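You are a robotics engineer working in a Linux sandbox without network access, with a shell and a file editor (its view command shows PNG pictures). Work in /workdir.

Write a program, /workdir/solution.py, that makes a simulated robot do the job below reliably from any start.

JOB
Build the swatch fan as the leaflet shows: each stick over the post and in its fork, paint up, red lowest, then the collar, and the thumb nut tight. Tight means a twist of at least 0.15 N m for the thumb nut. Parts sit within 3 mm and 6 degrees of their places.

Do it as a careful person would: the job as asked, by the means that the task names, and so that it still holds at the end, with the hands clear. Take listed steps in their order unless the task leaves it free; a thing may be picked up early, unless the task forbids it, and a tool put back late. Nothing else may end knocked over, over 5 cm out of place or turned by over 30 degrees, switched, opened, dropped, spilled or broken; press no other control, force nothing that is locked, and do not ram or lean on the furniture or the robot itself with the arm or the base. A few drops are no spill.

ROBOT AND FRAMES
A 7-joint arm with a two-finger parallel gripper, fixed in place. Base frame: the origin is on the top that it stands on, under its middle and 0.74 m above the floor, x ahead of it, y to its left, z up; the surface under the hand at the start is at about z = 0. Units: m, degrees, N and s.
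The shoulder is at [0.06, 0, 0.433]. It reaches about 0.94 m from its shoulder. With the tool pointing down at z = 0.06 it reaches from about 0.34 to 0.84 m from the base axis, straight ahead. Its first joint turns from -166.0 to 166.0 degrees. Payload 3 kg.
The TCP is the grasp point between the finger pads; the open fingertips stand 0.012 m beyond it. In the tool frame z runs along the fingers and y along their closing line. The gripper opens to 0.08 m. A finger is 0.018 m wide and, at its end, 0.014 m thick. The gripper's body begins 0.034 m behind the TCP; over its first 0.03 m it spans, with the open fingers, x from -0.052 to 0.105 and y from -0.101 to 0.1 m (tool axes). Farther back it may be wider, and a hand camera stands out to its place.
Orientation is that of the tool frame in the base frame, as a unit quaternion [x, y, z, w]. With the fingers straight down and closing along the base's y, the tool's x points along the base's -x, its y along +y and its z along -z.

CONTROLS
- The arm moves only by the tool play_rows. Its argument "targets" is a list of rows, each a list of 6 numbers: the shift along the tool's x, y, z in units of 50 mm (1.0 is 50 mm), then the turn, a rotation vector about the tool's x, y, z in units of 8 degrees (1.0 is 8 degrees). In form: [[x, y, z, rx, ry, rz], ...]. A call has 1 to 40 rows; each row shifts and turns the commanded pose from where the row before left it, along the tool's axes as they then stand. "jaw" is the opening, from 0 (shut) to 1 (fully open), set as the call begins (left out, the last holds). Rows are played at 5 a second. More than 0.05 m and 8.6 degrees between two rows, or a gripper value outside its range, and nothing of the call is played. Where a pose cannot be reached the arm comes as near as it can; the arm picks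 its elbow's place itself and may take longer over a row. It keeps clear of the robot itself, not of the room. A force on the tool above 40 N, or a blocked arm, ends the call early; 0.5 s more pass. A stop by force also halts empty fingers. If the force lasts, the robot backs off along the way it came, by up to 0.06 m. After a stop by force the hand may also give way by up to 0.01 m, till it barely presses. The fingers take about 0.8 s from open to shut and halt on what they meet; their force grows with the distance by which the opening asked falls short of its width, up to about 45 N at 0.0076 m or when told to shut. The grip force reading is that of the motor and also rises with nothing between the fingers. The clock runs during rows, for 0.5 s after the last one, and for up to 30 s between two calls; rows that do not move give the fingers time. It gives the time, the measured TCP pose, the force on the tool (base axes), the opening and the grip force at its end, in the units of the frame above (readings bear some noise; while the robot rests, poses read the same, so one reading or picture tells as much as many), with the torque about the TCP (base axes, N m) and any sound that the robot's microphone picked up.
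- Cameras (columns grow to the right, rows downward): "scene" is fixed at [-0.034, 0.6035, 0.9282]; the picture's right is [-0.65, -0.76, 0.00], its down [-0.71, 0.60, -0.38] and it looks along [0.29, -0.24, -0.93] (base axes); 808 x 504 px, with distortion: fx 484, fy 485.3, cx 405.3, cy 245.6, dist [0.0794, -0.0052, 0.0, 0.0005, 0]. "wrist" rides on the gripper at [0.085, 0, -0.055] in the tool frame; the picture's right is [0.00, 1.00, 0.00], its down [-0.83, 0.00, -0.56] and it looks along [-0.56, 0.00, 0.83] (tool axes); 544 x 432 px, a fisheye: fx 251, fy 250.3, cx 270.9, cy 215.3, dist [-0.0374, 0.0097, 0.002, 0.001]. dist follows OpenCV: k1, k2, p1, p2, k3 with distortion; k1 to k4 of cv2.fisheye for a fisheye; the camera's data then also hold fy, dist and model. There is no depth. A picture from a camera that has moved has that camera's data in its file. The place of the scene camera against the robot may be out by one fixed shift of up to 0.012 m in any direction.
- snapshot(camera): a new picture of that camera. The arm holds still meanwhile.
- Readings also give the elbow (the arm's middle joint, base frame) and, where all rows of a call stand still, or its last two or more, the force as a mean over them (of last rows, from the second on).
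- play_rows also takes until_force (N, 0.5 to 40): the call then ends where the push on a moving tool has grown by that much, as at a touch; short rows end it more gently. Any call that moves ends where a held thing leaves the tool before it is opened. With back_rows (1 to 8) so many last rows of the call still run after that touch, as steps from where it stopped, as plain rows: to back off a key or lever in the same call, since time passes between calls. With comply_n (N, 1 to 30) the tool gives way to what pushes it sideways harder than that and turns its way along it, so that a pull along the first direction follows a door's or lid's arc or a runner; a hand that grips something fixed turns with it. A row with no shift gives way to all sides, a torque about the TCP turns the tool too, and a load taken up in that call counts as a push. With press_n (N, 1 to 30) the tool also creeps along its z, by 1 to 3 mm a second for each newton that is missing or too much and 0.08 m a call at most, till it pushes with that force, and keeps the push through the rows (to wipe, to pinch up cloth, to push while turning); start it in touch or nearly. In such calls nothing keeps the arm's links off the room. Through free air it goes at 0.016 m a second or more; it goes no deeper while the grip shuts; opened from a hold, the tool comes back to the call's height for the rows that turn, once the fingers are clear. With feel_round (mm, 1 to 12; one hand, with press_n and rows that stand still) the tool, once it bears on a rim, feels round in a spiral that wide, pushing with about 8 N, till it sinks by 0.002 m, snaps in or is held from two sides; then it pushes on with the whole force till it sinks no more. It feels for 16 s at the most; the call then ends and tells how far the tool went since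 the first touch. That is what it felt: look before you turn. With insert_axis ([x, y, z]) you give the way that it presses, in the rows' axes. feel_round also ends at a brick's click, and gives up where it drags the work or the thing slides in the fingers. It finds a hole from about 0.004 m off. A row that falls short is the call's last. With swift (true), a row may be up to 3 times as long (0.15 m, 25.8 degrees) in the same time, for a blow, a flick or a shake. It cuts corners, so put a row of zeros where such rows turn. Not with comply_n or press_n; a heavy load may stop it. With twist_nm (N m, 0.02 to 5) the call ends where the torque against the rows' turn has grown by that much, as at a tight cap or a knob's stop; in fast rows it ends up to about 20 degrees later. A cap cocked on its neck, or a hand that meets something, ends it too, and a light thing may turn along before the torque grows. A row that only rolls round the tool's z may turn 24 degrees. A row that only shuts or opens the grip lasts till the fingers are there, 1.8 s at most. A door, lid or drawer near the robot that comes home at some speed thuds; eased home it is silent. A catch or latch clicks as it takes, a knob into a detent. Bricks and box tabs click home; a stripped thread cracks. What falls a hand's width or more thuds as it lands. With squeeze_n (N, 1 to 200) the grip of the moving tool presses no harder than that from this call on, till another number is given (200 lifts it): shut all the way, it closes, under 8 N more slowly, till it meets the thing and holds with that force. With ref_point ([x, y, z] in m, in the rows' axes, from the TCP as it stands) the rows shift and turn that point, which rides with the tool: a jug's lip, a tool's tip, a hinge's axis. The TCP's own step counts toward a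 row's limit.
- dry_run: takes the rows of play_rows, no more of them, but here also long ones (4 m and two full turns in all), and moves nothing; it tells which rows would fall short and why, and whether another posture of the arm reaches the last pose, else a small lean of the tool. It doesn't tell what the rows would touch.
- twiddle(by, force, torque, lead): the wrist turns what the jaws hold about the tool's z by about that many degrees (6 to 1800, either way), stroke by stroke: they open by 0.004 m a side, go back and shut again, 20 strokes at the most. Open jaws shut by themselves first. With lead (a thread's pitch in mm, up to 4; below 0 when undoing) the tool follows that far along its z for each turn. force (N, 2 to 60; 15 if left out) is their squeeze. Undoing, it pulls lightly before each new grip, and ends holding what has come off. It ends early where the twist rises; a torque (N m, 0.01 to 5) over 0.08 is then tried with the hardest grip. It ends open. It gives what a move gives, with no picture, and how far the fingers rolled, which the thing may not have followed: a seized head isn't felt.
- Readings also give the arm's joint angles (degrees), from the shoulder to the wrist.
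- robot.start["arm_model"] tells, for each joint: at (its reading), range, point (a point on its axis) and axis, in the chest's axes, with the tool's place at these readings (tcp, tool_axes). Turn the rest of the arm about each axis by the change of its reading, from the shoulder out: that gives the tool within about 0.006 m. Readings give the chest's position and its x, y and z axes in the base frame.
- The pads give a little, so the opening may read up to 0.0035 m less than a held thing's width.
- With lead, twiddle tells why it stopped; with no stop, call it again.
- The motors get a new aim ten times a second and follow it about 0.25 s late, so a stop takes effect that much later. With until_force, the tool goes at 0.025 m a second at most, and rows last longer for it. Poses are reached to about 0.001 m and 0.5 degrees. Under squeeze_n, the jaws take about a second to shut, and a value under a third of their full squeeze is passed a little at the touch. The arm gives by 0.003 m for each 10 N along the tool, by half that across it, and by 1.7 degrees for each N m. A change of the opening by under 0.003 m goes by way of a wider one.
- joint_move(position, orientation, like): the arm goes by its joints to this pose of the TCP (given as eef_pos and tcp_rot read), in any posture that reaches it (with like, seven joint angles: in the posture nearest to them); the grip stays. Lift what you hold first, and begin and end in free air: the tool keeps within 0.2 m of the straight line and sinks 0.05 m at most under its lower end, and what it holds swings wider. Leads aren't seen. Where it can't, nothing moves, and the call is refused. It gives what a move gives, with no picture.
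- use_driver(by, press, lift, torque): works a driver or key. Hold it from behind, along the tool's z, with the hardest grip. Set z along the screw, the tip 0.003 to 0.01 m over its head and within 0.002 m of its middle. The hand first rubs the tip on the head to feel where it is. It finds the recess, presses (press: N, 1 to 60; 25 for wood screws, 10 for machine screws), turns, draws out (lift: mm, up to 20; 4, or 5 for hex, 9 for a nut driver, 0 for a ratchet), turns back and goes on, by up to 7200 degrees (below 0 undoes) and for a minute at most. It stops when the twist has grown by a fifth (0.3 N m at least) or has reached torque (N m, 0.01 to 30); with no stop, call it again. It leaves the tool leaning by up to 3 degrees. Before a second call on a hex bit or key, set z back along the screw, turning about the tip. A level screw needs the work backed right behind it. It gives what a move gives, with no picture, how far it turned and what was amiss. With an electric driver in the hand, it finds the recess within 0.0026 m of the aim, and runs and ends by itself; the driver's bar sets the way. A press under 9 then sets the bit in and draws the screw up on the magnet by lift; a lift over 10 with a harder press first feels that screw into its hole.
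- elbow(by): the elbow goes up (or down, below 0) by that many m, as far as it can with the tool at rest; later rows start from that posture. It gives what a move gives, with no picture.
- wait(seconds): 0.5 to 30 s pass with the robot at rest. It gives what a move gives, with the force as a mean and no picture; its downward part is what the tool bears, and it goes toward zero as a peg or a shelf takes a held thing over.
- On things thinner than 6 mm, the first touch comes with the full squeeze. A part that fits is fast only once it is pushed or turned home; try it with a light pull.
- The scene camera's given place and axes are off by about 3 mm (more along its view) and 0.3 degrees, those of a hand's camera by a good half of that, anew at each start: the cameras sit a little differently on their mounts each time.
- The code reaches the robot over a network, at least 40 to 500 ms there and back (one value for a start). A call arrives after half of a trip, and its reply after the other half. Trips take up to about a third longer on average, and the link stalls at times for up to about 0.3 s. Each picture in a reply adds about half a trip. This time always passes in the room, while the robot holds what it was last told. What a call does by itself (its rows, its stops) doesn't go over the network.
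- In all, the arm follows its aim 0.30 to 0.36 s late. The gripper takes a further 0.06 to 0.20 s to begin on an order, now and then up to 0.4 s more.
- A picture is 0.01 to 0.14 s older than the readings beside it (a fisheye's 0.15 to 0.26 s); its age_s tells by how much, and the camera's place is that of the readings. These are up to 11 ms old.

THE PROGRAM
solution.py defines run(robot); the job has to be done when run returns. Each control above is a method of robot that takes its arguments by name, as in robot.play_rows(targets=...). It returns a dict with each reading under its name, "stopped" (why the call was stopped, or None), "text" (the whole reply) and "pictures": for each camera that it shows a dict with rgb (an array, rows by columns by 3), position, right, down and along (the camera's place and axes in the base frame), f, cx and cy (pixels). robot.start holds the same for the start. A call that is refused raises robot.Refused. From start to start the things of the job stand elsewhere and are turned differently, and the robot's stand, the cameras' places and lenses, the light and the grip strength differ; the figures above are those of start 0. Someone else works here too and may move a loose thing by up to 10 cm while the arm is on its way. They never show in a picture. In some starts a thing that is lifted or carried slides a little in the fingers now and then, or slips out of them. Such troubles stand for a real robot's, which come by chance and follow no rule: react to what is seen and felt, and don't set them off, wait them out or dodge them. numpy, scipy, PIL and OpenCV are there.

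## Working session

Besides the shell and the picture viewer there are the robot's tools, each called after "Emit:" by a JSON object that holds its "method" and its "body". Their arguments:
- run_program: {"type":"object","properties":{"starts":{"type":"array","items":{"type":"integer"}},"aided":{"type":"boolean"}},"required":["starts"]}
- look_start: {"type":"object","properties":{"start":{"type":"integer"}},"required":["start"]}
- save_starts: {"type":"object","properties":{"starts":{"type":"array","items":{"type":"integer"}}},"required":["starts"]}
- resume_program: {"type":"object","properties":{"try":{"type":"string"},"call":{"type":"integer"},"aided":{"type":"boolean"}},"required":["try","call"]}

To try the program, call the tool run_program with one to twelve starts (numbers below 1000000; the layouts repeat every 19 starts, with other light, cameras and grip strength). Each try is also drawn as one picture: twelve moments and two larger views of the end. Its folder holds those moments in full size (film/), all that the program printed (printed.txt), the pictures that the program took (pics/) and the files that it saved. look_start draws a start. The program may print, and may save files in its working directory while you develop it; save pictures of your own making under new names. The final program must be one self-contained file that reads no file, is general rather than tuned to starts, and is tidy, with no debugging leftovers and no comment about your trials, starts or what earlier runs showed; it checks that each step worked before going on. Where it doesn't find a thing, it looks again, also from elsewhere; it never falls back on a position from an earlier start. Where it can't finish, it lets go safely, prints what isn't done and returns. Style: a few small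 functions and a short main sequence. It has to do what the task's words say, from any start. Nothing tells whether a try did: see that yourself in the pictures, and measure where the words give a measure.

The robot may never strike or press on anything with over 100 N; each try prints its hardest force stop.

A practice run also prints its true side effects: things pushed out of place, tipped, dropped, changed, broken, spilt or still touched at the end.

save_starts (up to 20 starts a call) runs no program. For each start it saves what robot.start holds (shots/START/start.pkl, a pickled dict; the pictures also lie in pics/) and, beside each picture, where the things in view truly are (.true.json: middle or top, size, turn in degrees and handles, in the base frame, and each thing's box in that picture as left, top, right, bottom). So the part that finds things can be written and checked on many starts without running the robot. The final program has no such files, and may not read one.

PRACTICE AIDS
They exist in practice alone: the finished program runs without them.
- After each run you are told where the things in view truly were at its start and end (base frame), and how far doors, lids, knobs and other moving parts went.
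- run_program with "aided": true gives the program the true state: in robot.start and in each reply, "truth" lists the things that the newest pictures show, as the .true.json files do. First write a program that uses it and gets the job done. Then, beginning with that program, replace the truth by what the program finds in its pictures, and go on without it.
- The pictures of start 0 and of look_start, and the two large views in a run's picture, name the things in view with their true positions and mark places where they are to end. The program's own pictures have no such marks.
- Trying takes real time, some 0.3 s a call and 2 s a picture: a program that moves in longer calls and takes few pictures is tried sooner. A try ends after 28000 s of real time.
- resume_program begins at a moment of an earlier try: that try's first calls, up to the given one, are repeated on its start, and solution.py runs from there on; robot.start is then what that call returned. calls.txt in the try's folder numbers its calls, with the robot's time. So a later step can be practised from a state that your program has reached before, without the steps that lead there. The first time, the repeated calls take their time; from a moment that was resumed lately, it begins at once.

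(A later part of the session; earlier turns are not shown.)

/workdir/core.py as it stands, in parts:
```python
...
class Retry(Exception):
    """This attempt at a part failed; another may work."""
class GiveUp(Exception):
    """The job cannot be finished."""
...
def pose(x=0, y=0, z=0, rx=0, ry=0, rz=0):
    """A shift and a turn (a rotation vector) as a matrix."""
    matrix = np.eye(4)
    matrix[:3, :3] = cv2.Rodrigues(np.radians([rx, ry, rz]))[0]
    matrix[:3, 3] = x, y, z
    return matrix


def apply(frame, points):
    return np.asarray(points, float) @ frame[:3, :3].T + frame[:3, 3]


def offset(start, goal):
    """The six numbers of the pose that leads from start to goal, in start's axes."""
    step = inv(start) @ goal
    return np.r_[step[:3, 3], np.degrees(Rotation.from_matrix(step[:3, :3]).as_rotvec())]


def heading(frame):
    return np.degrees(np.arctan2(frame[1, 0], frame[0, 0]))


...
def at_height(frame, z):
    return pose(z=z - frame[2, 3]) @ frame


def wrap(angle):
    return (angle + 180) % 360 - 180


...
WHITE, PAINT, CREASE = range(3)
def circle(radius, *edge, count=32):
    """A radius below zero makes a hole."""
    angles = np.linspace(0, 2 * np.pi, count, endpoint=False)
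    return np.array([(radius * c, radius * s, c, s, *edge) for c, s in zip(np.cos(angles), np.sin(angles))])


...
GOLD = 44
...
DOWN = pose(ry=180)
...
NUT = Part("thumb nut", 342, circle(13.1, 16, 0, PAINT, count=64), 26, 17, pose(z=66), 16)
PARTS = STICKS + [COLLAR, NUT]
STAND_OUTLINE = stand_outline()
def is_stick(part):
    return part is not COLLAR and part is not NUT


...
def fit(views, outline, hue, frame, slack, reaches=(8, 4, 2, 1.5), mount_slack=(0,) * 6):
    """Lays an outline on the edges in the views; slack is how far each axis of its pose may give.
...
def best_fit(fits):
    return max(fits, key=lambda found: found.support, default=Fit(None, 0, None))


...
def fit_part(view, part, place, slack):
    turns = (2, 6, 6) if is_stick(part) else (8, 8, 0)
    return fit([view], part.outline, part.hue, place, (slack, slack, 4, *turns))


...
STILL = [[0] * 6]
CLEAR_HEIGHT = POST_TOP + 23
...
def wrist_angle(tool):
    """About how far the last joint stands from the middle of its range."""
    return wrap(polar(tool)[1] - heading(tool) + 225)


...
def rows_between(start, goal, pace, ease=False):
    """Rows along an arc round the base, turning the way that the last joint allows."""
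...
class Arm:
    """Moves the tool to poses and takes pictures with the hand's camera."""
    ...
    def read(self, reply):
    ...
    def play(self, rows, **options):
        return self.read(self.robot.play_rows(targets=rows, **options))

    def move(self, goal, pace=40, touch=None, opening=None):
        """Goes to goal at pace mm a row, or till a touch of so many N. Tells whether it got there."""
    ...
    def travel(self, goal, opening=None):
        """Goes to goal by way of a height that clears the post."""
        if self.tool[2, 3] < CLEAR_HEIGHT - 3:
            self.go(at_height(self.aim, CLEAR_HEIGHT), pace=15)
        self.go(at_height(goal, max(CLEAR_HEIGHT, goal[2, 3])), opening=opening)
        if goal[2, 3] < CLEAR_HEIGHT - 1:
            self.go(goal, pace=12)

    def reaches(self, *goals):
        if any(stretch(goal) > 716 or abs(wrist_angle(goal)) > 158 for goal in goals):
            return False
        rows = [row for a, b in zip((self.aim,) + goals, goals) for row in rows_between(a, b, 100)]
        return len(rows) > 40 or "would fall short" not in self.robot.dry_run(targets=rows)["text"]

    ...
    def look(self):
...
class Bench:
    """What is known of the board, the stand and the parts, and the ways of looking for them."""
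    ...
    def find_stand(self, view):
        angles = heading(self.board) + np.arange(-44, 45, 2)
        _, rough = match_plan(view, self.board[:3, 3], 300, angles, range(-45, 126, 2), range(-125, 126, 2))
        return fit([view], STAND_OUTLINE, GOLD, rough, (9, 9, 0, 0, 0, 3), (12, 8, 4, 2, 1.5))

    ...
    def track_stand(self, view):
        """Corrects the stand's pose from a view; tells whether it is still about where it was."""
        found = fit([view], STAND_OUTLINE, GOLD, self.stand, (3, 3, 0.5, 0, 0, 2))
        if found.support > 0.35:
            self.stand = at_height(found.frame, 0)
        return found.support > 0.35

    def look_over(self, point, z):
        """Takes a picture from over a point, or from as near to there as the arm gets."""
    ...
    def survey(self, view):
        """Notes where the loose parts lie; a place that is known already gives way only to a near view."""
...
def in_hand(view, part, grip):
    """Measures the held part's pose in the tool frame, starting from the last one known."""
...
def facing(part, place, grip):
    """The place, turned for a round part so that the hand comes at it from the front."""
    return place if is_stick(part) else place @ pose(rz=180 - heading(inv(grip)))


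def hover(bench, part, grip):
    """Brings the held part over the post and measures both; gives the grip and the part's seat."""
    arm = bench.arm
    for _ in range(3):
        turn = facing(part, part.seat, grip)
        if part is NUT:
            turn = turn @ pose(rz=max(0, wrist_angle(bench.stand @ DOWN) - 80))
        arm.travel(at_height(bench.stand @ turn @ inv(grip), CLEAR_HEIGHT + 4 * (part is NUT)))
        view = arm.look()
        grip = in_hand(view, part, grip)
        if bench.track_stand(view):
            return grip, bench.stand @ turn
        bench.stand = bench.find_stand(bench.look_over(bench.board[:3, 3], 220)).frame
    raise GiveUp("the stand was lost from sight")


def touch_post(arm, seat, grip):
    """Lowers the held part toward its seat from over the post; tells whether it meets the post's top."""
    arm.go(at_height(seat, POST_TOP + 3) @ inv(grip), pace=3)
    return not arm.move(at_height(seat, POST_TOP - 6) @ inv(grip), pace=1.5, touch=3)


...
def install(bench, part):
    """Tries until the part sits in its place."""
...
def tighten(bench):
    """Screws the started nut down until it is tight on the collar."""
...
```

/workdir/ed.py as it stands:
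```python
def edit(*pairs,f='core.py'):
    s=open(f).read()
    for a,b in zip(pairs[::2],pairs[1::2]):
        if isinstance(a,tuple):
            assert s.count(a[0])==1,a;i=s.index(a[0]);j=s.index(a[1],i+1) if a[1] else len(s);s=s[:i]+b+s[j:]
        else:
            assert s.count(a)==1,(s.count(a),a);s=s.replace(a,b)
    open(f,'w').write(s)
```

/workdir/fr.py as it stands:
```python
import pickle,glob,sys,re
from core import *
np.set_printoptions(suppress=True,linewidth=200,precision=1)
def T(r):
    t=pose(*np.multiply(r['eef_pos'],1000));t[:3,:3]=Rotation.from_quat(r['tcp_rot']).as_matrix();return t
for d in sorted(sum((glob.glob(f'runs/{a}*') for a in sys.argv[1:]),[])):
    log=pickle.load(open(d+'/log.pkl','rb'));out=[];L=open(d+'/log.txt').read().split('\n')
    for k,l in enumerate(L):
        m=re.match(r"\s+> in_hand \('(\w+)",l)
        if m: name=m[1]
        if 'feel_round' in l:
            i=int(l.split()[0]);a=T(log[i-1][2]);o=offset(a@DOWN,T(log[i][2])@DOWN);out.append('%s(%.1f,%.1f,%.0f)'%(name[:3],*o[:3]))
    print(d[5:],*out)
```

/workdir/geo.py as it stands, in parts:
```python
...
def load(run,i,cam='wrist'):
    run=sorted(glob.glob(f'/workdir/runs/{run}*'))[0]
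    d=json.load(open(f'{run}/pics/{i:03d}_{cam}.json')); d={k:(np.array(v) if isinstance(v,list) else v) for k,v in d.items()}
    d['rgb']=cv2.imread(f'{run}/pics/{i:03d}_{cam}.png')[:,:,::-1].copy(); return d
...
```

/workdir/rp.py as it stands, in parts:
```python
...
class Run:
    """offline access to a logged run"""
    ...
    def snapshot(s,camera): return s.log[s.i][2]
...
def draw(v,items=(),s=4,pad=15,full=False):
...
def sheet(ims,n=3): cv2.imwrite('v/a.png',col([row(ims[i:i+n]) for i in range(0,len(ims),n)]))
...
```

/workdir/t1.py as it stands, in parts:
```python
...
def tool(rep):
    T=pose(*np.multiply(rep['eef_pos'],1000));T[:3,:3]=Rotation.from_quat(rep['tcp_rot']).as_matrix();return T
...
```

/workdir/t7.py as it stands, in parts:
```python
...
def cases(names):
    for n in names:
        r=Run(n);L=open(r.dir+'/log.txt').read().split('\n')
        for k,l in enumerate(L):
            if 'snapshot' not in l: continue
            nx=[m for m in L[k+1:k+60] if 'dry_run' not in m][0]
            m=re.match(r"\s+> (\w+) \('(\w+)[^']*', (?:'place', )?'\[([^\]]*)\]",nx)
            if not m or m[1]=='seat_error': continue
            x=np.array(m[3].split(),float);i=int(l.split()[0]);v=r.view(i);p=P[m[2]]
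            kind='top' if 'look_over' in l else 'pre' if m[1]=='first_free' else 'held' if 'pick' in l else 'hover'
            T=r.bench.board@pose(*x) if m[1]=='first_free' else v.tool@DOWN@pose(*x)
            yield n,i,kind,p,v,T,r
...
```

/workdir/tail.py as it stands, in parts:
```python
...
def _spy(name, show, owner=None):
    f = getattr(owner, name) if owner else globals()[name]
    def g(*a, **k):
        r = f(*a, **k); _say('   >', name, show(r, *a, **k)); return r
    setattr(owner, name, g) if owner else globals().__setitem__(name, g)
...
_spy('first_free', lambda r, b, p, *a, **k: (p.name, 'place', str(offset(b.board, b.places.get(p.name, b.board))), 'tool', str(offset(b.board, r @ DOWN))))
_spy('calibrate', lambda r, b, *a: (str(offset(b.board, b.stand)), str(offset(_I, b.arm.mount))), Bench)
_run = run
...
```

```bash
cd /workdir; python3 fr.py 013; for d in runs/013*; do echo -n "${d:14} thr=$(grep -c comply_n $d/log.txt) lay=$(grep -c 'lay_down.*jaw' $d/log.txt) $(grep -o 'rolled=[0-9]*' $d/log.txt | tr '\n' ' ' | sed 's/rolled=//g')"; grep "in_hand ('thumb" $d/log.txt | tail -1 | tr -s ' ' | cut -c26- | tr '\n' ' '; grep "seat_error ('thumb" $d/log.txt | tail -1 | tr -s ' ' | cut -c29-46; done
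```

```text
013_start22 gre(0.2,-0.5,-20) tea(-0.5,-0.8,-19) blu(-0.2,-1.1,-16) pur(1.1,-1.3,-13) pin(0.8,0.3,-10) col(-0.4,-0.8,-13)
013_start24 ora(-0.4,0.6,-25) gre(-1.2,-0.9,-24) tea(-0.6,-0.4,-18) blu(-0.8,-1.8,-17) pur(-1.0,-0.6,-10) pin(0.1,-1.7,-12) col(-1.9,0.3,-13)
013_start26 red(-0.4,1.2,-31) yel(-1.5,0.7,-23) gre(-1.8,-1.6,-22) tea(-1.8,-0.6,-17) blu(0.7,-0.9,-15) pin(0.5,-2.5,-11) col(-1.1,-0.8,-12)
013_start27 red(-1.7,0.1,-32) ora(-1.3,0.1,-26) gre(-1.9,-0.3,-21) pur(1.1,1.4,-14)
013_start29 gre(-0.5,-1.5,-21) tea(-0.8,-1.3,-16) pur(1.0,-1.8,-15) pin(0.7,-1.0,-13) col(-0.7,-0.5,-12)
013_start30 tea(-0.8,0.9,-19) blu(-0.6,1.0,-17) pur(-1.3,-0.6,-13) pin(-1.8,-0.2,-12)
013_start32 tea(-0.9,1.0,-19) pin(-1.2,0.9,-10) col(0.3,0.8,-13)
013_start33 red(-1.3,1.6,-31) yel(-0.7,1.5,-19) blu(0.1,-0.7,-16) pur(0.0,-1.2,-14) pin(1.9,-0.8,-11)
013_start34 pin(-1.1,1.3,-12)
013_start35 red(1.1,0.1,-31) ora(-0.8,1.6,-26) yel(-2.2,0.8,-24) gre(-2.4,-0.1,-22) tea(-0.7,-1.3,-17) blu(-1.8,-0.6,-17) pur(-1.9,-0.1,-13) pin(-1.2,-0.9,-11) col(-0.5,-1.1,-12)
013_start36 red(-0.3,-0.1,-25) ora(-1.3,0.2,-25) yel(-1.2,0.9,-24) pin(-0.2,0.5,-10) col(-0.4,1.7,-11)
013_start37 red(0.1,0.3,-20) ora(-0.1,0.4,-25) yel(-0.9,-0.5,-24) gre(-1.5,-1.2,-15) pur(1.1,1.2,-13) pin(-1.2,0.1,-9)
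22 thr=1 lay=0 1000 128 '[ 0.1 -0.4 -16.4 -0.3 3. -0.3]') '[ 0.1 -0.1 -3.5 0
24 thr=1 lay=0 980 140 '[ 0.5 -1.5 -17.1 0.1 1.1 0. ]') '[ 0.1 -0.1 -3. 0.
26 thr=1 lay=1 980 140 '[ 0.2 -0.9 -16.5 -0.7 3.6 0.1]') '[ 0.1 -0.1 -3.1 0
27 thr=1 lay=1 980 145 '[ 0.8 0.6 -15.6 -1. 2.3 -0.3]') '[ 0.1 0.1 -3.3 0.
29 thr=2 lay=2 980 129 '[ -0.4 -0.7 -15. 0.1 4.5 -0.2]') '[ 0.1 -0.2 -3.1 0
30 thr=1 lay=0 980 145 '[ 2. -0.1 -17.3 -0.3 -5.4 0. ]') '[ 0.1 -0. -3.2 0.
32 thr=1 lay=0 980 140 '[ 0.4 -0.3 -16.4 -0.4 0.7 -0.4]') '[ 0.1 -0. -3.4 0.
33 thr=1 lay=0 990 217 '[ 1.6 0.2 -16.5 -0.1 1.2 0.1]') '[ 0.1 -0.1 -3.4 0
34 thr=1 lay=0 980 139 '[ 1.5 0.1 -16. -0.2 -0.6 0.2]') '[ 0.1 -0. -3.3 0.
35 thr=1 lay=0 980 144 '[ -0.8 -1.2 -16.5 -0.2 0.4 0. ]') '[ 0.1 -0.1 -3.8 0
36 thr=1 lay=1 980 232 '[ 2.5 0.7 -17.3 0.3 -7.3 0.1]') '[ 0.1 -0.2 -2.9 0
37 thr=1 lay=0 980 181 '[ 0.7 0.1 -16.8 -0.9 -0.3 -0. ]') '[ 0.1 -0.1 -3. 0.
```

```bash
cd /workdir && for s in 26 29 36; do echo == $s; grep -E "> (in_hand|first_free) \('(thumb|collar)" runs/013_start$s/log.txt | tr -s ' ' | tr -d "'" | cut -c4-130; done; grep -E "start_thread" runs/013_start{22,30,32,35}/log.txt | grep -v "play [0-9]* t=" | sed -E "s/runs.013_start//; s/.log.txt//; s/put_on_post\///; s/'ref_point[^]]*]//; s/\{.*\}//" | cut -c1-125
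```

```text
== 26
first_free (collar, place, [ -89.1 -147.8 7.2 -0.6 0.1 0. ], tool, [ -89.1 -147.8 20.7 -0. -0. 0. ])
first_free (collar, place, [ -89. -147.8 7.1 0.3 0. -0. ], tool, [ -89. -147.9 20.6 -0. -0. 0. ])
in_hand (collar, [ 0.9 -0.6 -12.8 0.5 0. -0.2])
in_hand (collar, [ 0.8 -0.6 -12.9 0.5 0.9 -0.2])
first_free (thumb nut, place, [-166.1 32.3 6.1 -1.3 -9.9 0. ], tool, [-167.5 32.5 22. -0. -0. 0. ])
first_free (thumb nut, place, [-164.5 32.2 6.8 -0.6 -25.2 0.2], tool, [-167.9 32.2 22.1 -0. -0. 0. ])
in_hand (thumb nut, [ 2. -0.8 -16.1 -0.6 -25.9 0.3])
first_free (thumb nut, place, [-164.5 32.2 6.8 -0.6 -25.2 0.2], tool, [-69.8 -69.4 21.4 0.5 25.9 -0.1])
first_free (thumb nut, place, [-74.9 -69.9 9.9 -0.9 -1.8 -0. ], tool, [-75.2 -69.7 25.9 -0. -0. 0. ])
first_free (thumb nut, place, [-74.9 -69.5 7.2 -0.8 1.9 -0. ], tool, [-74.6 -69.4 23.2 -0. -0. 0. ])
in_hand (thumb nut, [ -0.8 -0.6 -16.1 -0.7 2.4 0.1])
in_hand (thumb nut, [ 0.2 -0.9 -16.5 -0.7 3.6 0.1])
== 29
first_free (collar, place, [-55.3 116.8 8.2 -0.3 -0.6 -0. ], tool, [-55.4 116.8 21.7 -0. -0. 0. ])
first_free (collar, place, [-55.5 117. 7.5 0.1 -0.3 0. ], tool, [-55.5 117. 21. -0. -0. 0. ])
in_hand (collar, [ 0.5 -0.4 -13.3 -0. 0. -0.3])
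in_hand (collar, [ 0.3 -0.4 -13.5 -0. 1.4 -0.3])
first_free (thumb nut, place, [-108.9 -91.1 11.5 -0.5 -0.1 -0. ], tool, [-108.9 -91.1 27.5 -0. -0. 0. ])
first_free (thumb nut, place, [-109.3 -91.2 8.8 -1.2 2.6 -0. ], tool, [-108.9 -91.1 24.7 -0. -0. 0. ])
in_hand (thumb nut, [ -1. -0.4 -16. -1.5 3.4 -0. ])
in_hand (thumb nut, [ -1.5 -1.7 -16. -1.5 11.3 0.1])
first_free (thumb nut, place, [-109.3 -91.2 8.8 -1.2 2.6 -0. ], tool, [-76.7 -18.8 22. 1.5 -11.3 0.1])
first_free (thumb nut, place, [-72.3 -18.8 10.7 -0.7 -0.9 -0. ], tool, [-72.4 -18.7 26.7 -0. -0. 0. ])
first_free (thumb nut, place, [-72.2 -18.4 8. 0.2 -0.1 0. ], tool, [-72.2 -18.4 24. -0. -0. 0. ])
in_hand (thumb nut, [ 0.2 -0.4 -15.7 0.1 2.1 -0.4])
in_hand (thumb nut, [ -0.2 -1.2 -15.8 0. 10.2 -0.4])
first_free (thumb nut, place, [-72.2 -18.4 8. 0.2 -0.1 0. ], tool, [-77.6 -18.7 21.6 -0.1 -10.2 -0. ])
first_free (thumb nut, place, [-73.1 -18.4 10.4 -0.6 -0.2 -0. ], tool, [-73.1 -18.3 26.4 -0. -0. 0. ])
first_free (thumb nut, place, [-73.5 -18.3 8. -0.1 0.5 -0. ], tool, [-73.4 -18.2 24. -0. -0. 0. ])
in_hand (thumb nut, [ -1.6 -0.3 -14.6 0.1 2.7 -0.2])
in_hand (thumb nut, [ -0.4 -0.7 -15. 0.1 4.5 -0.2])
== 36
first_free (collar, place, [ 109.4 -185.8 8.1 1.4 -1. 0. ], tool, [ 109.3 -185.9 21.6 -0. -0. 0. ])
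first_free (collar, place, [ 109.5 -185.9 7.5 1.1 -0.1 0. ], tool, [ 109.5 -186. 21. -0. -0. 0. ])
in_hand (collar, [ 0.6 1. -13.7 1. 1.5 0.1])
in_hand (collar, [ 0.8 1.1 -13.8 1. 1.5 0.1])
first_free (thumb nut, place, [-113.5 106.8 10.8 -1.2 3. 0. ], tool, [-113.1 107. 26.8 -0. -0. 0. ])
first_free (thumb nut, place, [-114.2 107.4 8.9 0.9 3. -0.1], tool, [-113.7 107.3 24.9 -0. -0. 0. ])
in_hand (thumb nut, [ -0.9 1.1 -16.1 0.8 2.1 -0. ])
in_hand (thumb nut, [ -1.9 -0. -16.2 0.8 10.9 -0.1])
first_free (thumb nut, place, [-114.2 107.4 8.9 0.9 3. -0.1], tool, [-76.2 -19.8 22.3 -0.8 -10.9 -0.1])
first_free (thumb nut, place, [-72.7 -19.6 11. -0.4 -0.1 0. ], tool, [-72.7 -19.6 27. -0. -0. 0. ])
first_free (thumb nut, place, [-73. -19.4 8.3 0.2 -0.8 0. ], tool, [-73.1 -19.4 24.3 -0. -0. 0. ])
in_hand (thumb nut, [ -1.2 1.1 -16.5 0.3 1.5 0. ])
in_hand (thumb nut, [ 2.5 0.7 -17.3 0.3 -7.3 0.1])
22:250 start_thread/touch_post play 5  t=384 [ 390.6 -269.6   86.3] F [0.7, -1.0, -0.1] w 25.2  
22:251 start_thread/touch_post play 12  t=386 [ 390.3 -269.9   83.5] F [-0.5, 0.0, 1.0] w 25.2 stopped in row 5: the force on
22:252 start_thread play 14  t=389 [ 389.5 -269.6   83.2] F [-1.9, 1.1, 3.7] w 25.2  
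22:253 start_thread play 9  t=391 [ 389.5 -269.6   83.3] F [0.1, 0.1, -0.7] w 25.2 stopped in row 6: the force on the tool ch
30:248 start_thread/touch_post play 5  t=464 [571.8 118.9  88.6] F [0.2, 0.5, -0.4] w 25.4  
30:249 start_thread/touch_post play 13  t=466 [572.1 119.8  83.6] F [0.3, 1.1, 0.9] w 25.3 stopped in row 6: the force on the
30:250 start_thread play 14  t=470 [572.9 120.2  83.1] F [-0.8, -0.1, 4.1] w 25.2  
30:251 start_thread play 9  t=472 [572.9 120.2  83.1] F [-0.8, 0.9, 0.2] w 25.2 stopped in row 5: the force on the tool chang
32:247 start_thread/touch_post play 5  t=399 [571.6 119.8  87.4] F [0.3, 0.2, -0.2] w 25.1  
32:248 start_thread/touch_post play 13  t=400 [571.5 120.2  84.1] F [0.1, -0.4, 0.0] w 25.1 stopped in row 5: the force on th
32:249 start_thread play 14  t=404 [572.1 120.6  83.9] F [1.7, -1.6, 2.2] w 25.1  
32:250 start_thread play 9  t=405 [572.1 120.6  83.9] F [0.5, 0.4, -0.3] w 25.1 stopped in row 3: the force on the tool chang
35:253 start_thread/touch_post play 5  t=440 [574.  119.9  87. ] F [0.8, 0.2, 0.4] w 24.4  
35:254 start_thread/touch_post play 12  t=442 [574.2 119.7  83.7] F [-2.3, 0.9, -2.3] w 24.4 stopped in row 4: the force on t
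35:255 start_thread play 14  t=446 [572.1 118.7  83.4] F [2.9, 2.4, 1.4] w 24.4  
35:256 start_thread play 9  t=447 [572.1 118.8  83.4] F [-0.6, 1.6, 0.8] w 24.4 stopped in row 3: the force on the tool chang
```

```bash
cd /workdir && cat > t9.py <<'E'
from t7 import *
ims=[]
for n,i,kind,p,v,T,r in cases(['013_start'+s for s in '29 36 30 27'.split()]):
    if p is NUT and kind in('hover',): print(n,i,kind,end='; ');ims.append(draw(v,[(p.outline,p.hue,T)],2.6,22))
sheet(ims[:12],4)
E
python3 t9.py
```

```text
013_start29 248 hover; 013_start29 275 hover; 013_start29 302 hover; 013_start36 248 hover; 013_start36 275 hover; 013_start30 247 hover; 013_start27 285 hover; 
```

View /workdir/v/a.png

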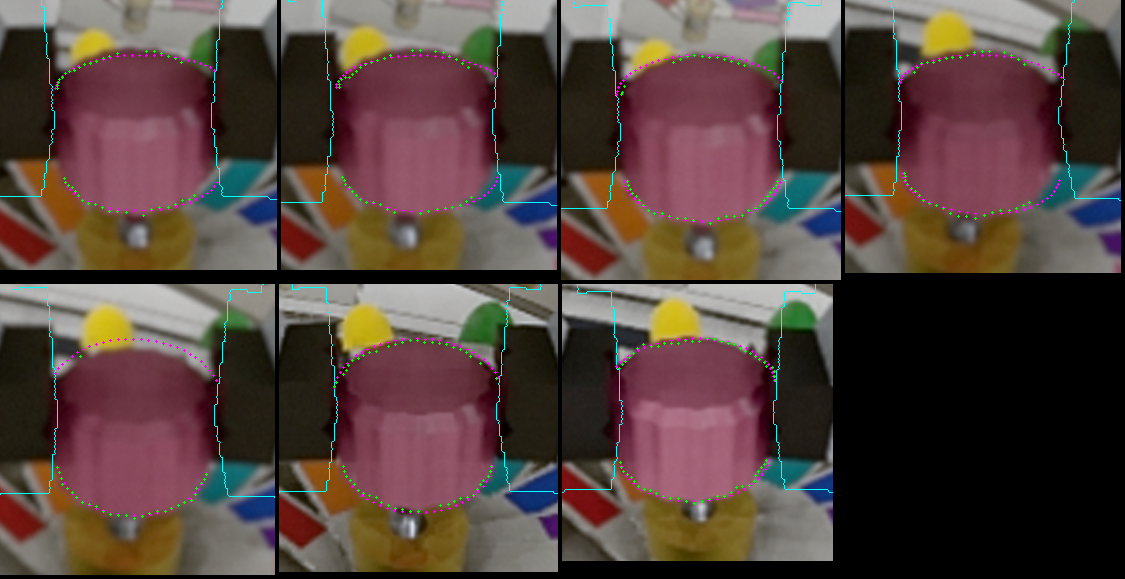

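```bash
cd /workdir && cat > t9.py <<'E'
from t7 import *
S=collections.defaultdict(list)
for n,i,kind,p,v,T,r in cases(['013_start'+s for s in '29 36 30 27 24 32 33 35'.split()]):
    if kind=='top': top=v
    if kind=='pre' and (not is_stick(p) or p.name[0] in 'rtb'):
        a=fit_part(v,p,T,1);turns=(2,6,6) if is_stick(p) else (8,8,0)
        f=fit([top,v],p.outline,p.hue,a.frame,(3,3,4,*turns),(4,2,1.5));e=offset(r.bench.board,f.frame)
        if e[0]>-150:S[p.name if not is_stick(p) else 'stick'].append(np.r_[offset(r.bench.board,a.frame)[[2,4]],e[[2,3,4]],f.support])
for k,a in S.items(): print(k,np.mean(a,0),np.std(a,0),np.min(a,0)[-1])
E
python3 t9.py
```

```text
stick [18.15 -0.13 18.91 -0.01  0.22  0.9 ] [0.33 0.22 0.32 0.23 0.19 0.03] 0.8403361344537815
collar [6.71 0.04 7.18 0.16 0.43 1.  ] [0.54 0.27 0.21 0.42 0.48 0.  ] 0.9904761904761905
thumb nut [ 7.46  1.37  6.63 -0.51  2.44  0.98] [0.86 1.17 0.45 0.74 1.16 0.01] 0.9453125
```

```bash
cd /workdir && python3 - <<'E'
from ed import edit
edit(('def hover(','def touch_post'),'''def hover(bench, part, grip):
    """Brings the held part over the post and measures both; gives the grip and the part's seat.

    The nut comes with the camera facing away from the fan, whose colours would blur its outline,
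    and with room in the wrist for a quarter turn.
    """
    arm = bench.arm
    away = next(angle for angle in (180, 110, 250) if -150 < wrist_angle(bench.stand @ pose(rz=angle) @ DOWN) < 80)
    for _ in range(3):
        seat = facing(part, part.seat @ pose(rz=away * (part is NUT)), grip)
        arm.travel(at_height(bench.stand @ seat @ inv(grip), CLEAR_HEIGHT + 4 * (part is NUT)))
        view = arm.look()
        grip = in_hand(view, part, grip)
        if bench.track_stand(view):
            return grip, bench.stand @ seat
        bench.stand = bench.find_stand(bench.look_over(bench.board[:3, 3], 220)).frame
    raise GiveUp("the stand was lost from sight")


''')
edit("_spy('calibrate'","_spy('track_stand', lambda r, b, v: (r, round(fit([v], STAND_OUTLINE, GOLD, b.stand, (1, 1, .5, 0, 0, 1), (1.5,)).support, 2), str(offset(b.board, b.stand)[[0, 1, 5]])), Bench)\n_spy('calibrate'",f='tail.py')
E
cat > mk.py <<'E'
"""mk.py RUN NDONE [script]: solution.py that resumes after NDONE parts are seated"""
from rp import *
r=Run(sys.argv[1]);n=int(sys.argv[2]);L=open(r.dir+'/log.txt').read().split('\n')
k=[i for i,l in enumerate(L) if ("seat_error ('%s"%PARTS[n-1].name if n else '> calibrate') in l][-1]
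call=[int(l.split()[0]) for l in L[:k] if ' play ' in l][-1]
b=r.bench;b.survey(r.view([i for i in r.pics if 'find_board' in r.txt[i]][-1]))
for p in PARTS[:n]: b.places[p.name]=b.stand@p.seat
body=open(sys.argv[3]).read() if len(sys.argv)>3 else '    for part in PARTS[len(bench.done):]: install(bench, part)\n    tighten(bench)\n'
open('solution.py','w').write(open('core.py').read()+open('tail.py').read()+f'''
def _run(robot):
    robot.start.setdefault('pictures',{{}}).update(robot.snapshot(camera='wrist')['pictures'])
    arm=Arm(robot);bench=Bench(arm);bench.board=np.array({b.board.tolist()});bench.stand=np.array({b.stand.tolist()});arm.mount=np.array({r.arm.mount.tolist()})
    bench.places={{k:np.array(v) for k,v in { {k:v.tolist() for k,v in b.places.items()} }.items()}};bench.done={[p.name for p in PARTS[:n]]}
    _pk.dump((bench.board,bench.stand,arm.mount),open('state.pkl','wb'))
'''+body)
print(r.dir,call)
E
python3 - <<'E'
from ed import edit
edit("        if c:\n","        if glob.glob(s.dir+'/state.pkl'): s.bench.board,s.bench.stand,s.arm.mount=pickle.load(open(s.dir+'/state.pkl','rb'))\n        elif c:\n",f='/workdir/rp.py')
edit("if 'dry_run' not in m]","if 'dry_run' not in m and 'track_stand' not in m]",f='/workdir/t7.py')
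E
python3 mk.py 013_start29 9
```

```text
runs/013_start29 231
```

Emit:
{"method": "resume_program", "body": {"try": "013_start29", "call": 231}}

```text
start 29: the program ran to its end; ended at 593 s after 87 calls; force stops 0; side effects: none; picture: runs/014_start29/film.png
truly, at the start (base frame, m): red swatch stick middle [0.402, -0.059, 0.021], turned -135.0 degrees; orange swatch stick middle [0.719, 0.258, 0.021], turned -135.0 degrees; yellow swatch stick middle [0.467, 0.006, 0.021], turned -135.0 degrees; green swatch stick middle [0.784, 0.323, 0.021], turned -135.0 degrees; teal swatch stick middle [0.37, -0.091, 0.021], turned -135.0 degrees; blue swatch stick middle [0.687, 0.225, 0.021], turned -135.0 degrees; purple swatch stick middle [0.752, 0.29, 0.021], turned -135.0 degrees; pink swatch stick middle [0.435, -0.026, 0.021], turned -135.0 degrees; gold collar middle [0.619, 0.242, 0.01], turned 170.0 degrees; thumb nut middle [0.435, 0.132, 0.015], turned 94.0 degrees; pink towel middle [0.271, -0.241, 0.027], its own corners [[0.3, -0.139, 0.003], [0.295, -0.27, 0.003], [0.152, -0.246, 0.006], [0.39, -0.201, 0.003]], 21% lying open; leaflet middle [0.701, -0.128, 0.133], turned -135.0 degrees
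truly, at the end (base frame, m): red swatch stick middle [0.627, 0.145, 0.039], turned -65.0 degrees; orange swatch stick middle [0.634, 0.126, 0.041], turned -85.0 degrees; yellow swatch stick middle [0.632, 0.104, 0.044], turned -105.0 degrees; green swatch stick middle [0.623, 0.085, 0.046], turned -125.0 degrees; teal swatch stick middle [0.607, 0.07, 0.048], turned -145.0 degrees; blue swatch stick middle [0.588, 0.061, 0.051], turned -165.0 degrees; purple swatch stick middle [0.567, 0.059, 0.053], turned 175.0 degrees; pink swatch stick middle [0.547, 0.065, 0.056], turned 155.0 degrees; gold collar middle [0.573, 0.12, 0.06], turned 169.0 degrees; thumb nut middle [0.572, 0.12, 0.072], turned 117.0 degrees; swatch stand middle [0.601, 0.092, 0.037], turned -135.0 degrees; black work board middle [0.569, 0.124, 0.009], turned -135.0 degrees; leaflet middle [0.701, -0.128, 0.133], turned -135.0 degrees
calls 88 time 592.4
```

```bash
cd /workdir && cat > lg.sh <<'E'
#!/bin/bash
grep -E "$2" runs/$1*/log.txt | grep -v dry_run | sed -E "s/put_on_post\///; s/'ref_point[^]]*]//; s/\{.*\}//; s/stopped in row/row/; s/: the force on the tool ch.*//" | tr -s ' ' | tr -d "'" | cut -c1-${3:-140}
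E
chmod +x lg.sh; ./lg.sh 014 ">|start_thread|twid"; cat > t9.py <<'E'
from t7 import *
ims=[]
for n,i,kind,p,v,T,r in cases(['014']):
    if p is NUT and kind in('hover',): print(n,i,kind,end='; ');ims.append(draw(v,[(p.outline,p.hue,T),(STAND_OUTLINE,GOLD,r.bench.stand)],1.6,22,True))
sheet(ims[:2],2)
E
python3 t9.py
```

```text
 > first_free (thumb nut, place, [-108.8 -91.4 11.2 -0.7 -0.2 0. ], tool, [-108.8 -91.3 27.2 -0. -0. 0. ])
 > first_free (thumb nut, place, [-109. -91. 8.1 0.7 1.8 -0. ], tool, [-108.8 -91.1 24.1 -0. -0. 0. ])
 > in_hand (thumb nut, [ -0.7 0.3 -15.8 0.7 2. 0.2])
 > in_hand (thumb nut, [ -0.7 0.2 -15.3 0.7 8.5 0.1])
 > track_stand (np.True_, np.float64(0.55), [-1. -2.1 0. ])
 > first_free (thumb nut, place, [-109. -91. 8.1 0.7 1.8 -0. ], tool, [-76.5 -20. 21.3 -0.7 -8.5 -0. ])
 > track_stand (np.True_, np.float64(0.57), [-0.4 -2.1 -0. ])
 > seat_error (thumb nut, [None], stand, [-0.4 -2.1 0. 0. 0. -0. ])
 > first_free (thumb nut, place, [-74.4 -20. 10. -0.4 1.9 0. ], tool, [-74.2 -19.9 26. -0. -0. 0. ])
 > first_free (thumb nut, place, [-74.7 -19.8 8. -0.2 1.8 -0. ], tool, [-74.5 -19.8 24. -0. -0. 0. ])
 > in_hand (thumb nut, [ 0.5 0.2 -16.2 -0.1 2.3 0. ])
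 > in_hand (thumb nut, [ 0.6 0.2 -15.7 -0.1 8.3 0. ])
 > track_stand (np.True_, np.float64(0.56), [-1.1 -1.8 0.1])
 > first_free (thumb nut, place, [-74.7 -19.8 8. -0.2 1.8 -0. ], tool, [-77.8 -20.2 21.5 0.1 -8.3 0. ])
 > track_stand (np.True_, np.float64(0.6), [-0.5 -1.8 -0. ])
 > seat_error (thumb nut, [None], stand, [-0.5 -1.8 0. 0. 0. -0. ])
 > first_free (thumb nut, place, [-73.7 -20.3 10.7 -0.7 0.9 -0. ], tool, [-73.6 -20.2 26.7 -0. -0. 0. ])
 > first_free (thumb nut, place, [-74. -20.2 8.1 0.5 1.8 -0. ], tool, [-73.8 -20.2 24. -0. -0. 0. ])
 > in_hand (thumb nut, [ -1. 0.3 -15.5 0.4 2.9 0.3])
 > in_hand (thumb nut, [ 0.3 0.3 -15.9 0.4 3.6 0.3])
 > track_stand (np.True_, np.float64(0.54), [-1.3 -2.1 0.1])
72 _start_thread/touch_post play 5 t=475 [574.3 118.4 86.7] F [-0.2, -0.8, 1.0] w 24.5 
73 _start_thread/touch_post play 12 t=476 [573.9 118.9 84.2] F [-0.3, 0.8, 0.2] w 24.4 row 4
74 _start_thread play 14 t=480 [571.4 118.7 83.8] F [-0.8, 1.5, 5.0] w 24.4 
75 _start_thread play 9 t=481 [571.4 118.7 83.8] F [0.1, -0.1, 0.7] w 24.4 row 3
 > track_stand (np.True_, np.float64(0.62), [-0.5 -2.1 0.1])
 > seat_error (thumb nut, [0.1 0.1 0.3 0.1 0.1 0.3], stand, [-0.5 -2.1 0. 0. 0. 0.1])
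82 _tighten twid 0 t=559 [572.5 120.1 78. ] F [-0.6, 0.3, 0.6] w 39.2 fingers rolled=980.0
83 _tighten twid 0 t=587 [572.2 119.9 77.2] F [-0.2, 0.7, 0.0] w 39.1 the twist at the wrist rose to the torque asked for fingers rolled=135
 > track_stand (np.True_, np.float64(0.54), [-0.9 -2.1 0.2])
 > seat_error (thumb nut, [ 0.1 -0.2 -3.1 0.1 -0.2 -3.1], stand, [-0.9 -2.1 0. 0. 0. 0.2])
014 17 hover; 014 44 hover; 014 71 hover; 
```

View /workdir/v/a.png

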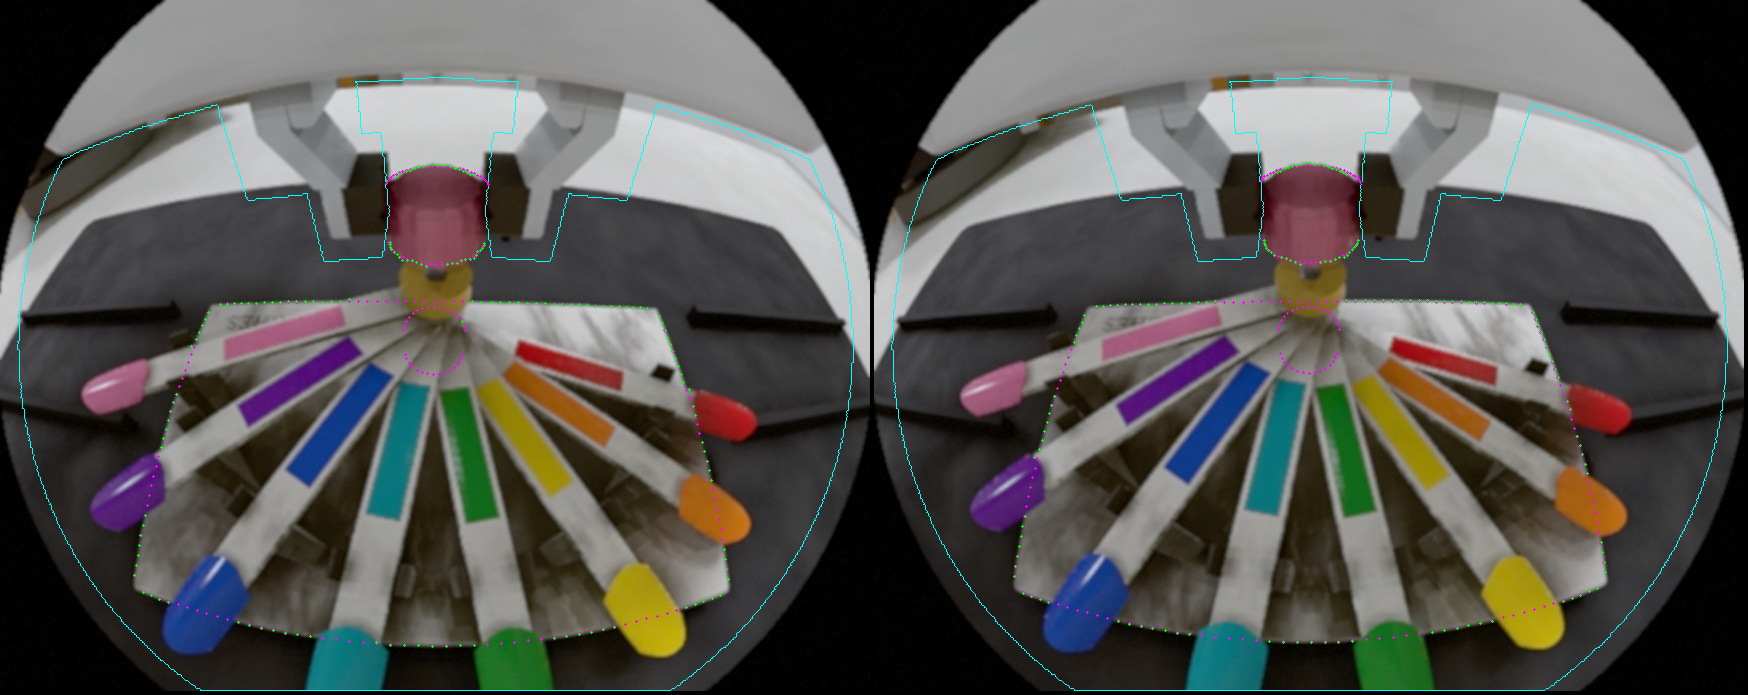

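```bash
cd /workdir && python3 - <<'E'
from ed import edit
edit('nan=9)) < 1\n','nan=9)) < reaches[-1] / 1.5\n',
'circle(13.1, 16, 0, PAINT, count=64)','circle(13.25, 15.7, 0, PAINT, count=64)',
('    slack = (3, 2, 2, 1, 3, 1) if','    found = best_fit(fits)\n    return inv(view.tool)'),
'''    slack, reaches = ((3, 2, 2, 1, 3, 1), (8, 4, 2, 1.5)) if is_stick(part) else ((2, 1, 0.3, 0.3, 0.5, 0), (8, 4, 3))
    fits = []
    for shift, angle in product((0, -6, 6), (0, -8, 8, -18, 18)):
        fits.append(fit([view], part.outline, part.hue, view.tool @ pose(shift, ry=angle) @ grip, slack, reaches))
        if fits[0].support > 0.65:
            break
''')
E
cat > t9.py <<'E'
from t7 import *
S=collections.defaultdict(list)
for n,i,kind,p,v,T,r in cases(['014']+['013_start'+s for s in '29 36 30 27 24 32 33 35'.split()]):
    if kind in('held','hover') and not is_stick(p):
        g=in_hand(v,p,DOWN@pose(z=-p.hold-1.2));S[p.name,kind].append(np.r_[offset(DOWN,g)[[0,1,2,4]],fit([v],p.outline,p.hue,v.tool@g,(.1,)*6,(3,)).support])
for k,a in S.items(): print(k,np.mean(a,0),np.std(a,0),np.min(a,0)[-1],np.abs(a).max(0)[3])
print(np.array(S['thumb nut','hover'])[:,0]-np.array(S['thumb nut','held'])[-len(S['thumb nut','hover']):,0] if 0 else '')
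E
python3 t9.py
```

```text
('thumb nut', 'held') [  1.36   0.09 -17.14  -0.09   0.96] [0.86 0.67 0.15 0.15 0.05] 0.8421052631578947 0.30541285479111885
('thumb nut', 'hover') [  2.07  -0.11 -17.38   0.05   0.91] [0.87 0.66 0.15 0.12 0.07] 0.75 0.221859088964121
('collar', 'held') [  1.78   0.01 -14.62  -0.12   0.97] [0.92 0.78 0.09 0.16 0.04] 0.8913043478260869 0.35949166777431113
('collar', 'hover') [  1.68   0.02 -14.7    0.11   0.96] [0.97 0.77 0.08 0.09 0.04] 0.8913043478260869 0.2193985803926129
```

```bash
cd /workdir && python3 - <<'E'
from ed import edit
edit('''    slack, reaches = ((3, 2, 2, 1, 3, 1), (8, 4, 2, 1.5)) if is_stick(part) else ((2, 1, 0.3, 0.3, 0.5, 0), (8, 4, 3))
''','''    if is_stick(part):
        slack, reaches = (3, 2, 2, 1, 3, 1), (8, 4, 2, 1.5)
    else:
        slack, reaches = (2, 1, 0.3, 0.3, 0.5 if part is NUT else 2, 0), (8, 4, 3)
''')
E
cat > inject.py <<'E'

# ---- development only: let parts fall on purpose to practise the recovery
_rng = np.random.default_rng(); _dropped = {}
_pop = put_on_post
def put_on_post(bench, part, grip):
    arm = bench.arm
    if part.name in _dropped or _rng.random() > _P[0 if is_stick(part) else 1]:
        _dropped[part.name] = 1; return _pop(bench, part, grip)
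    _dropped[part.name] = 1
    up = at_height(arm.aim, CLEAR_HEIGHT)
    rows = rows_between(arm.aim, up, 15) + rows_between(up, at_height(bench.stand @ facing(part, part.seat, grip) @ inv(grip), CLEAR_HEIGHT), 40)
    k = int(_rng.integers(0, len(rows)))
    arm.play(rows[:k] + STILL); arm.held = None
    arm.play(rows[k:k + 2] + STILL * 2, jaw=(arm.opening + 5) / 80); arm.play(STILL, jaw=0)
    arm.move(bench.board @ pose(-20, 0, 300) @ DOWN)
    for t in arm.robot.snapshot(camera='wrist').get('truth', []):
        if part.name.split()[0] in t['name'] and 'towel' not in t['name']:
            print('DROP', len(_LOG) - 1, part.name, k, len(rows), apply(inv(bench.board), np.multiply(t['centre'], 1000)).round(), round(wrap(t['yaw'] + 90 - heading(bench.board))), t['tilt'])
    raise Retry('drop')
E
(cat core.py tail.py inject.py; echo "_P=(0.45,0.8)") > solution.py; python3 -c "import solution"
```

```text
(no output)
```

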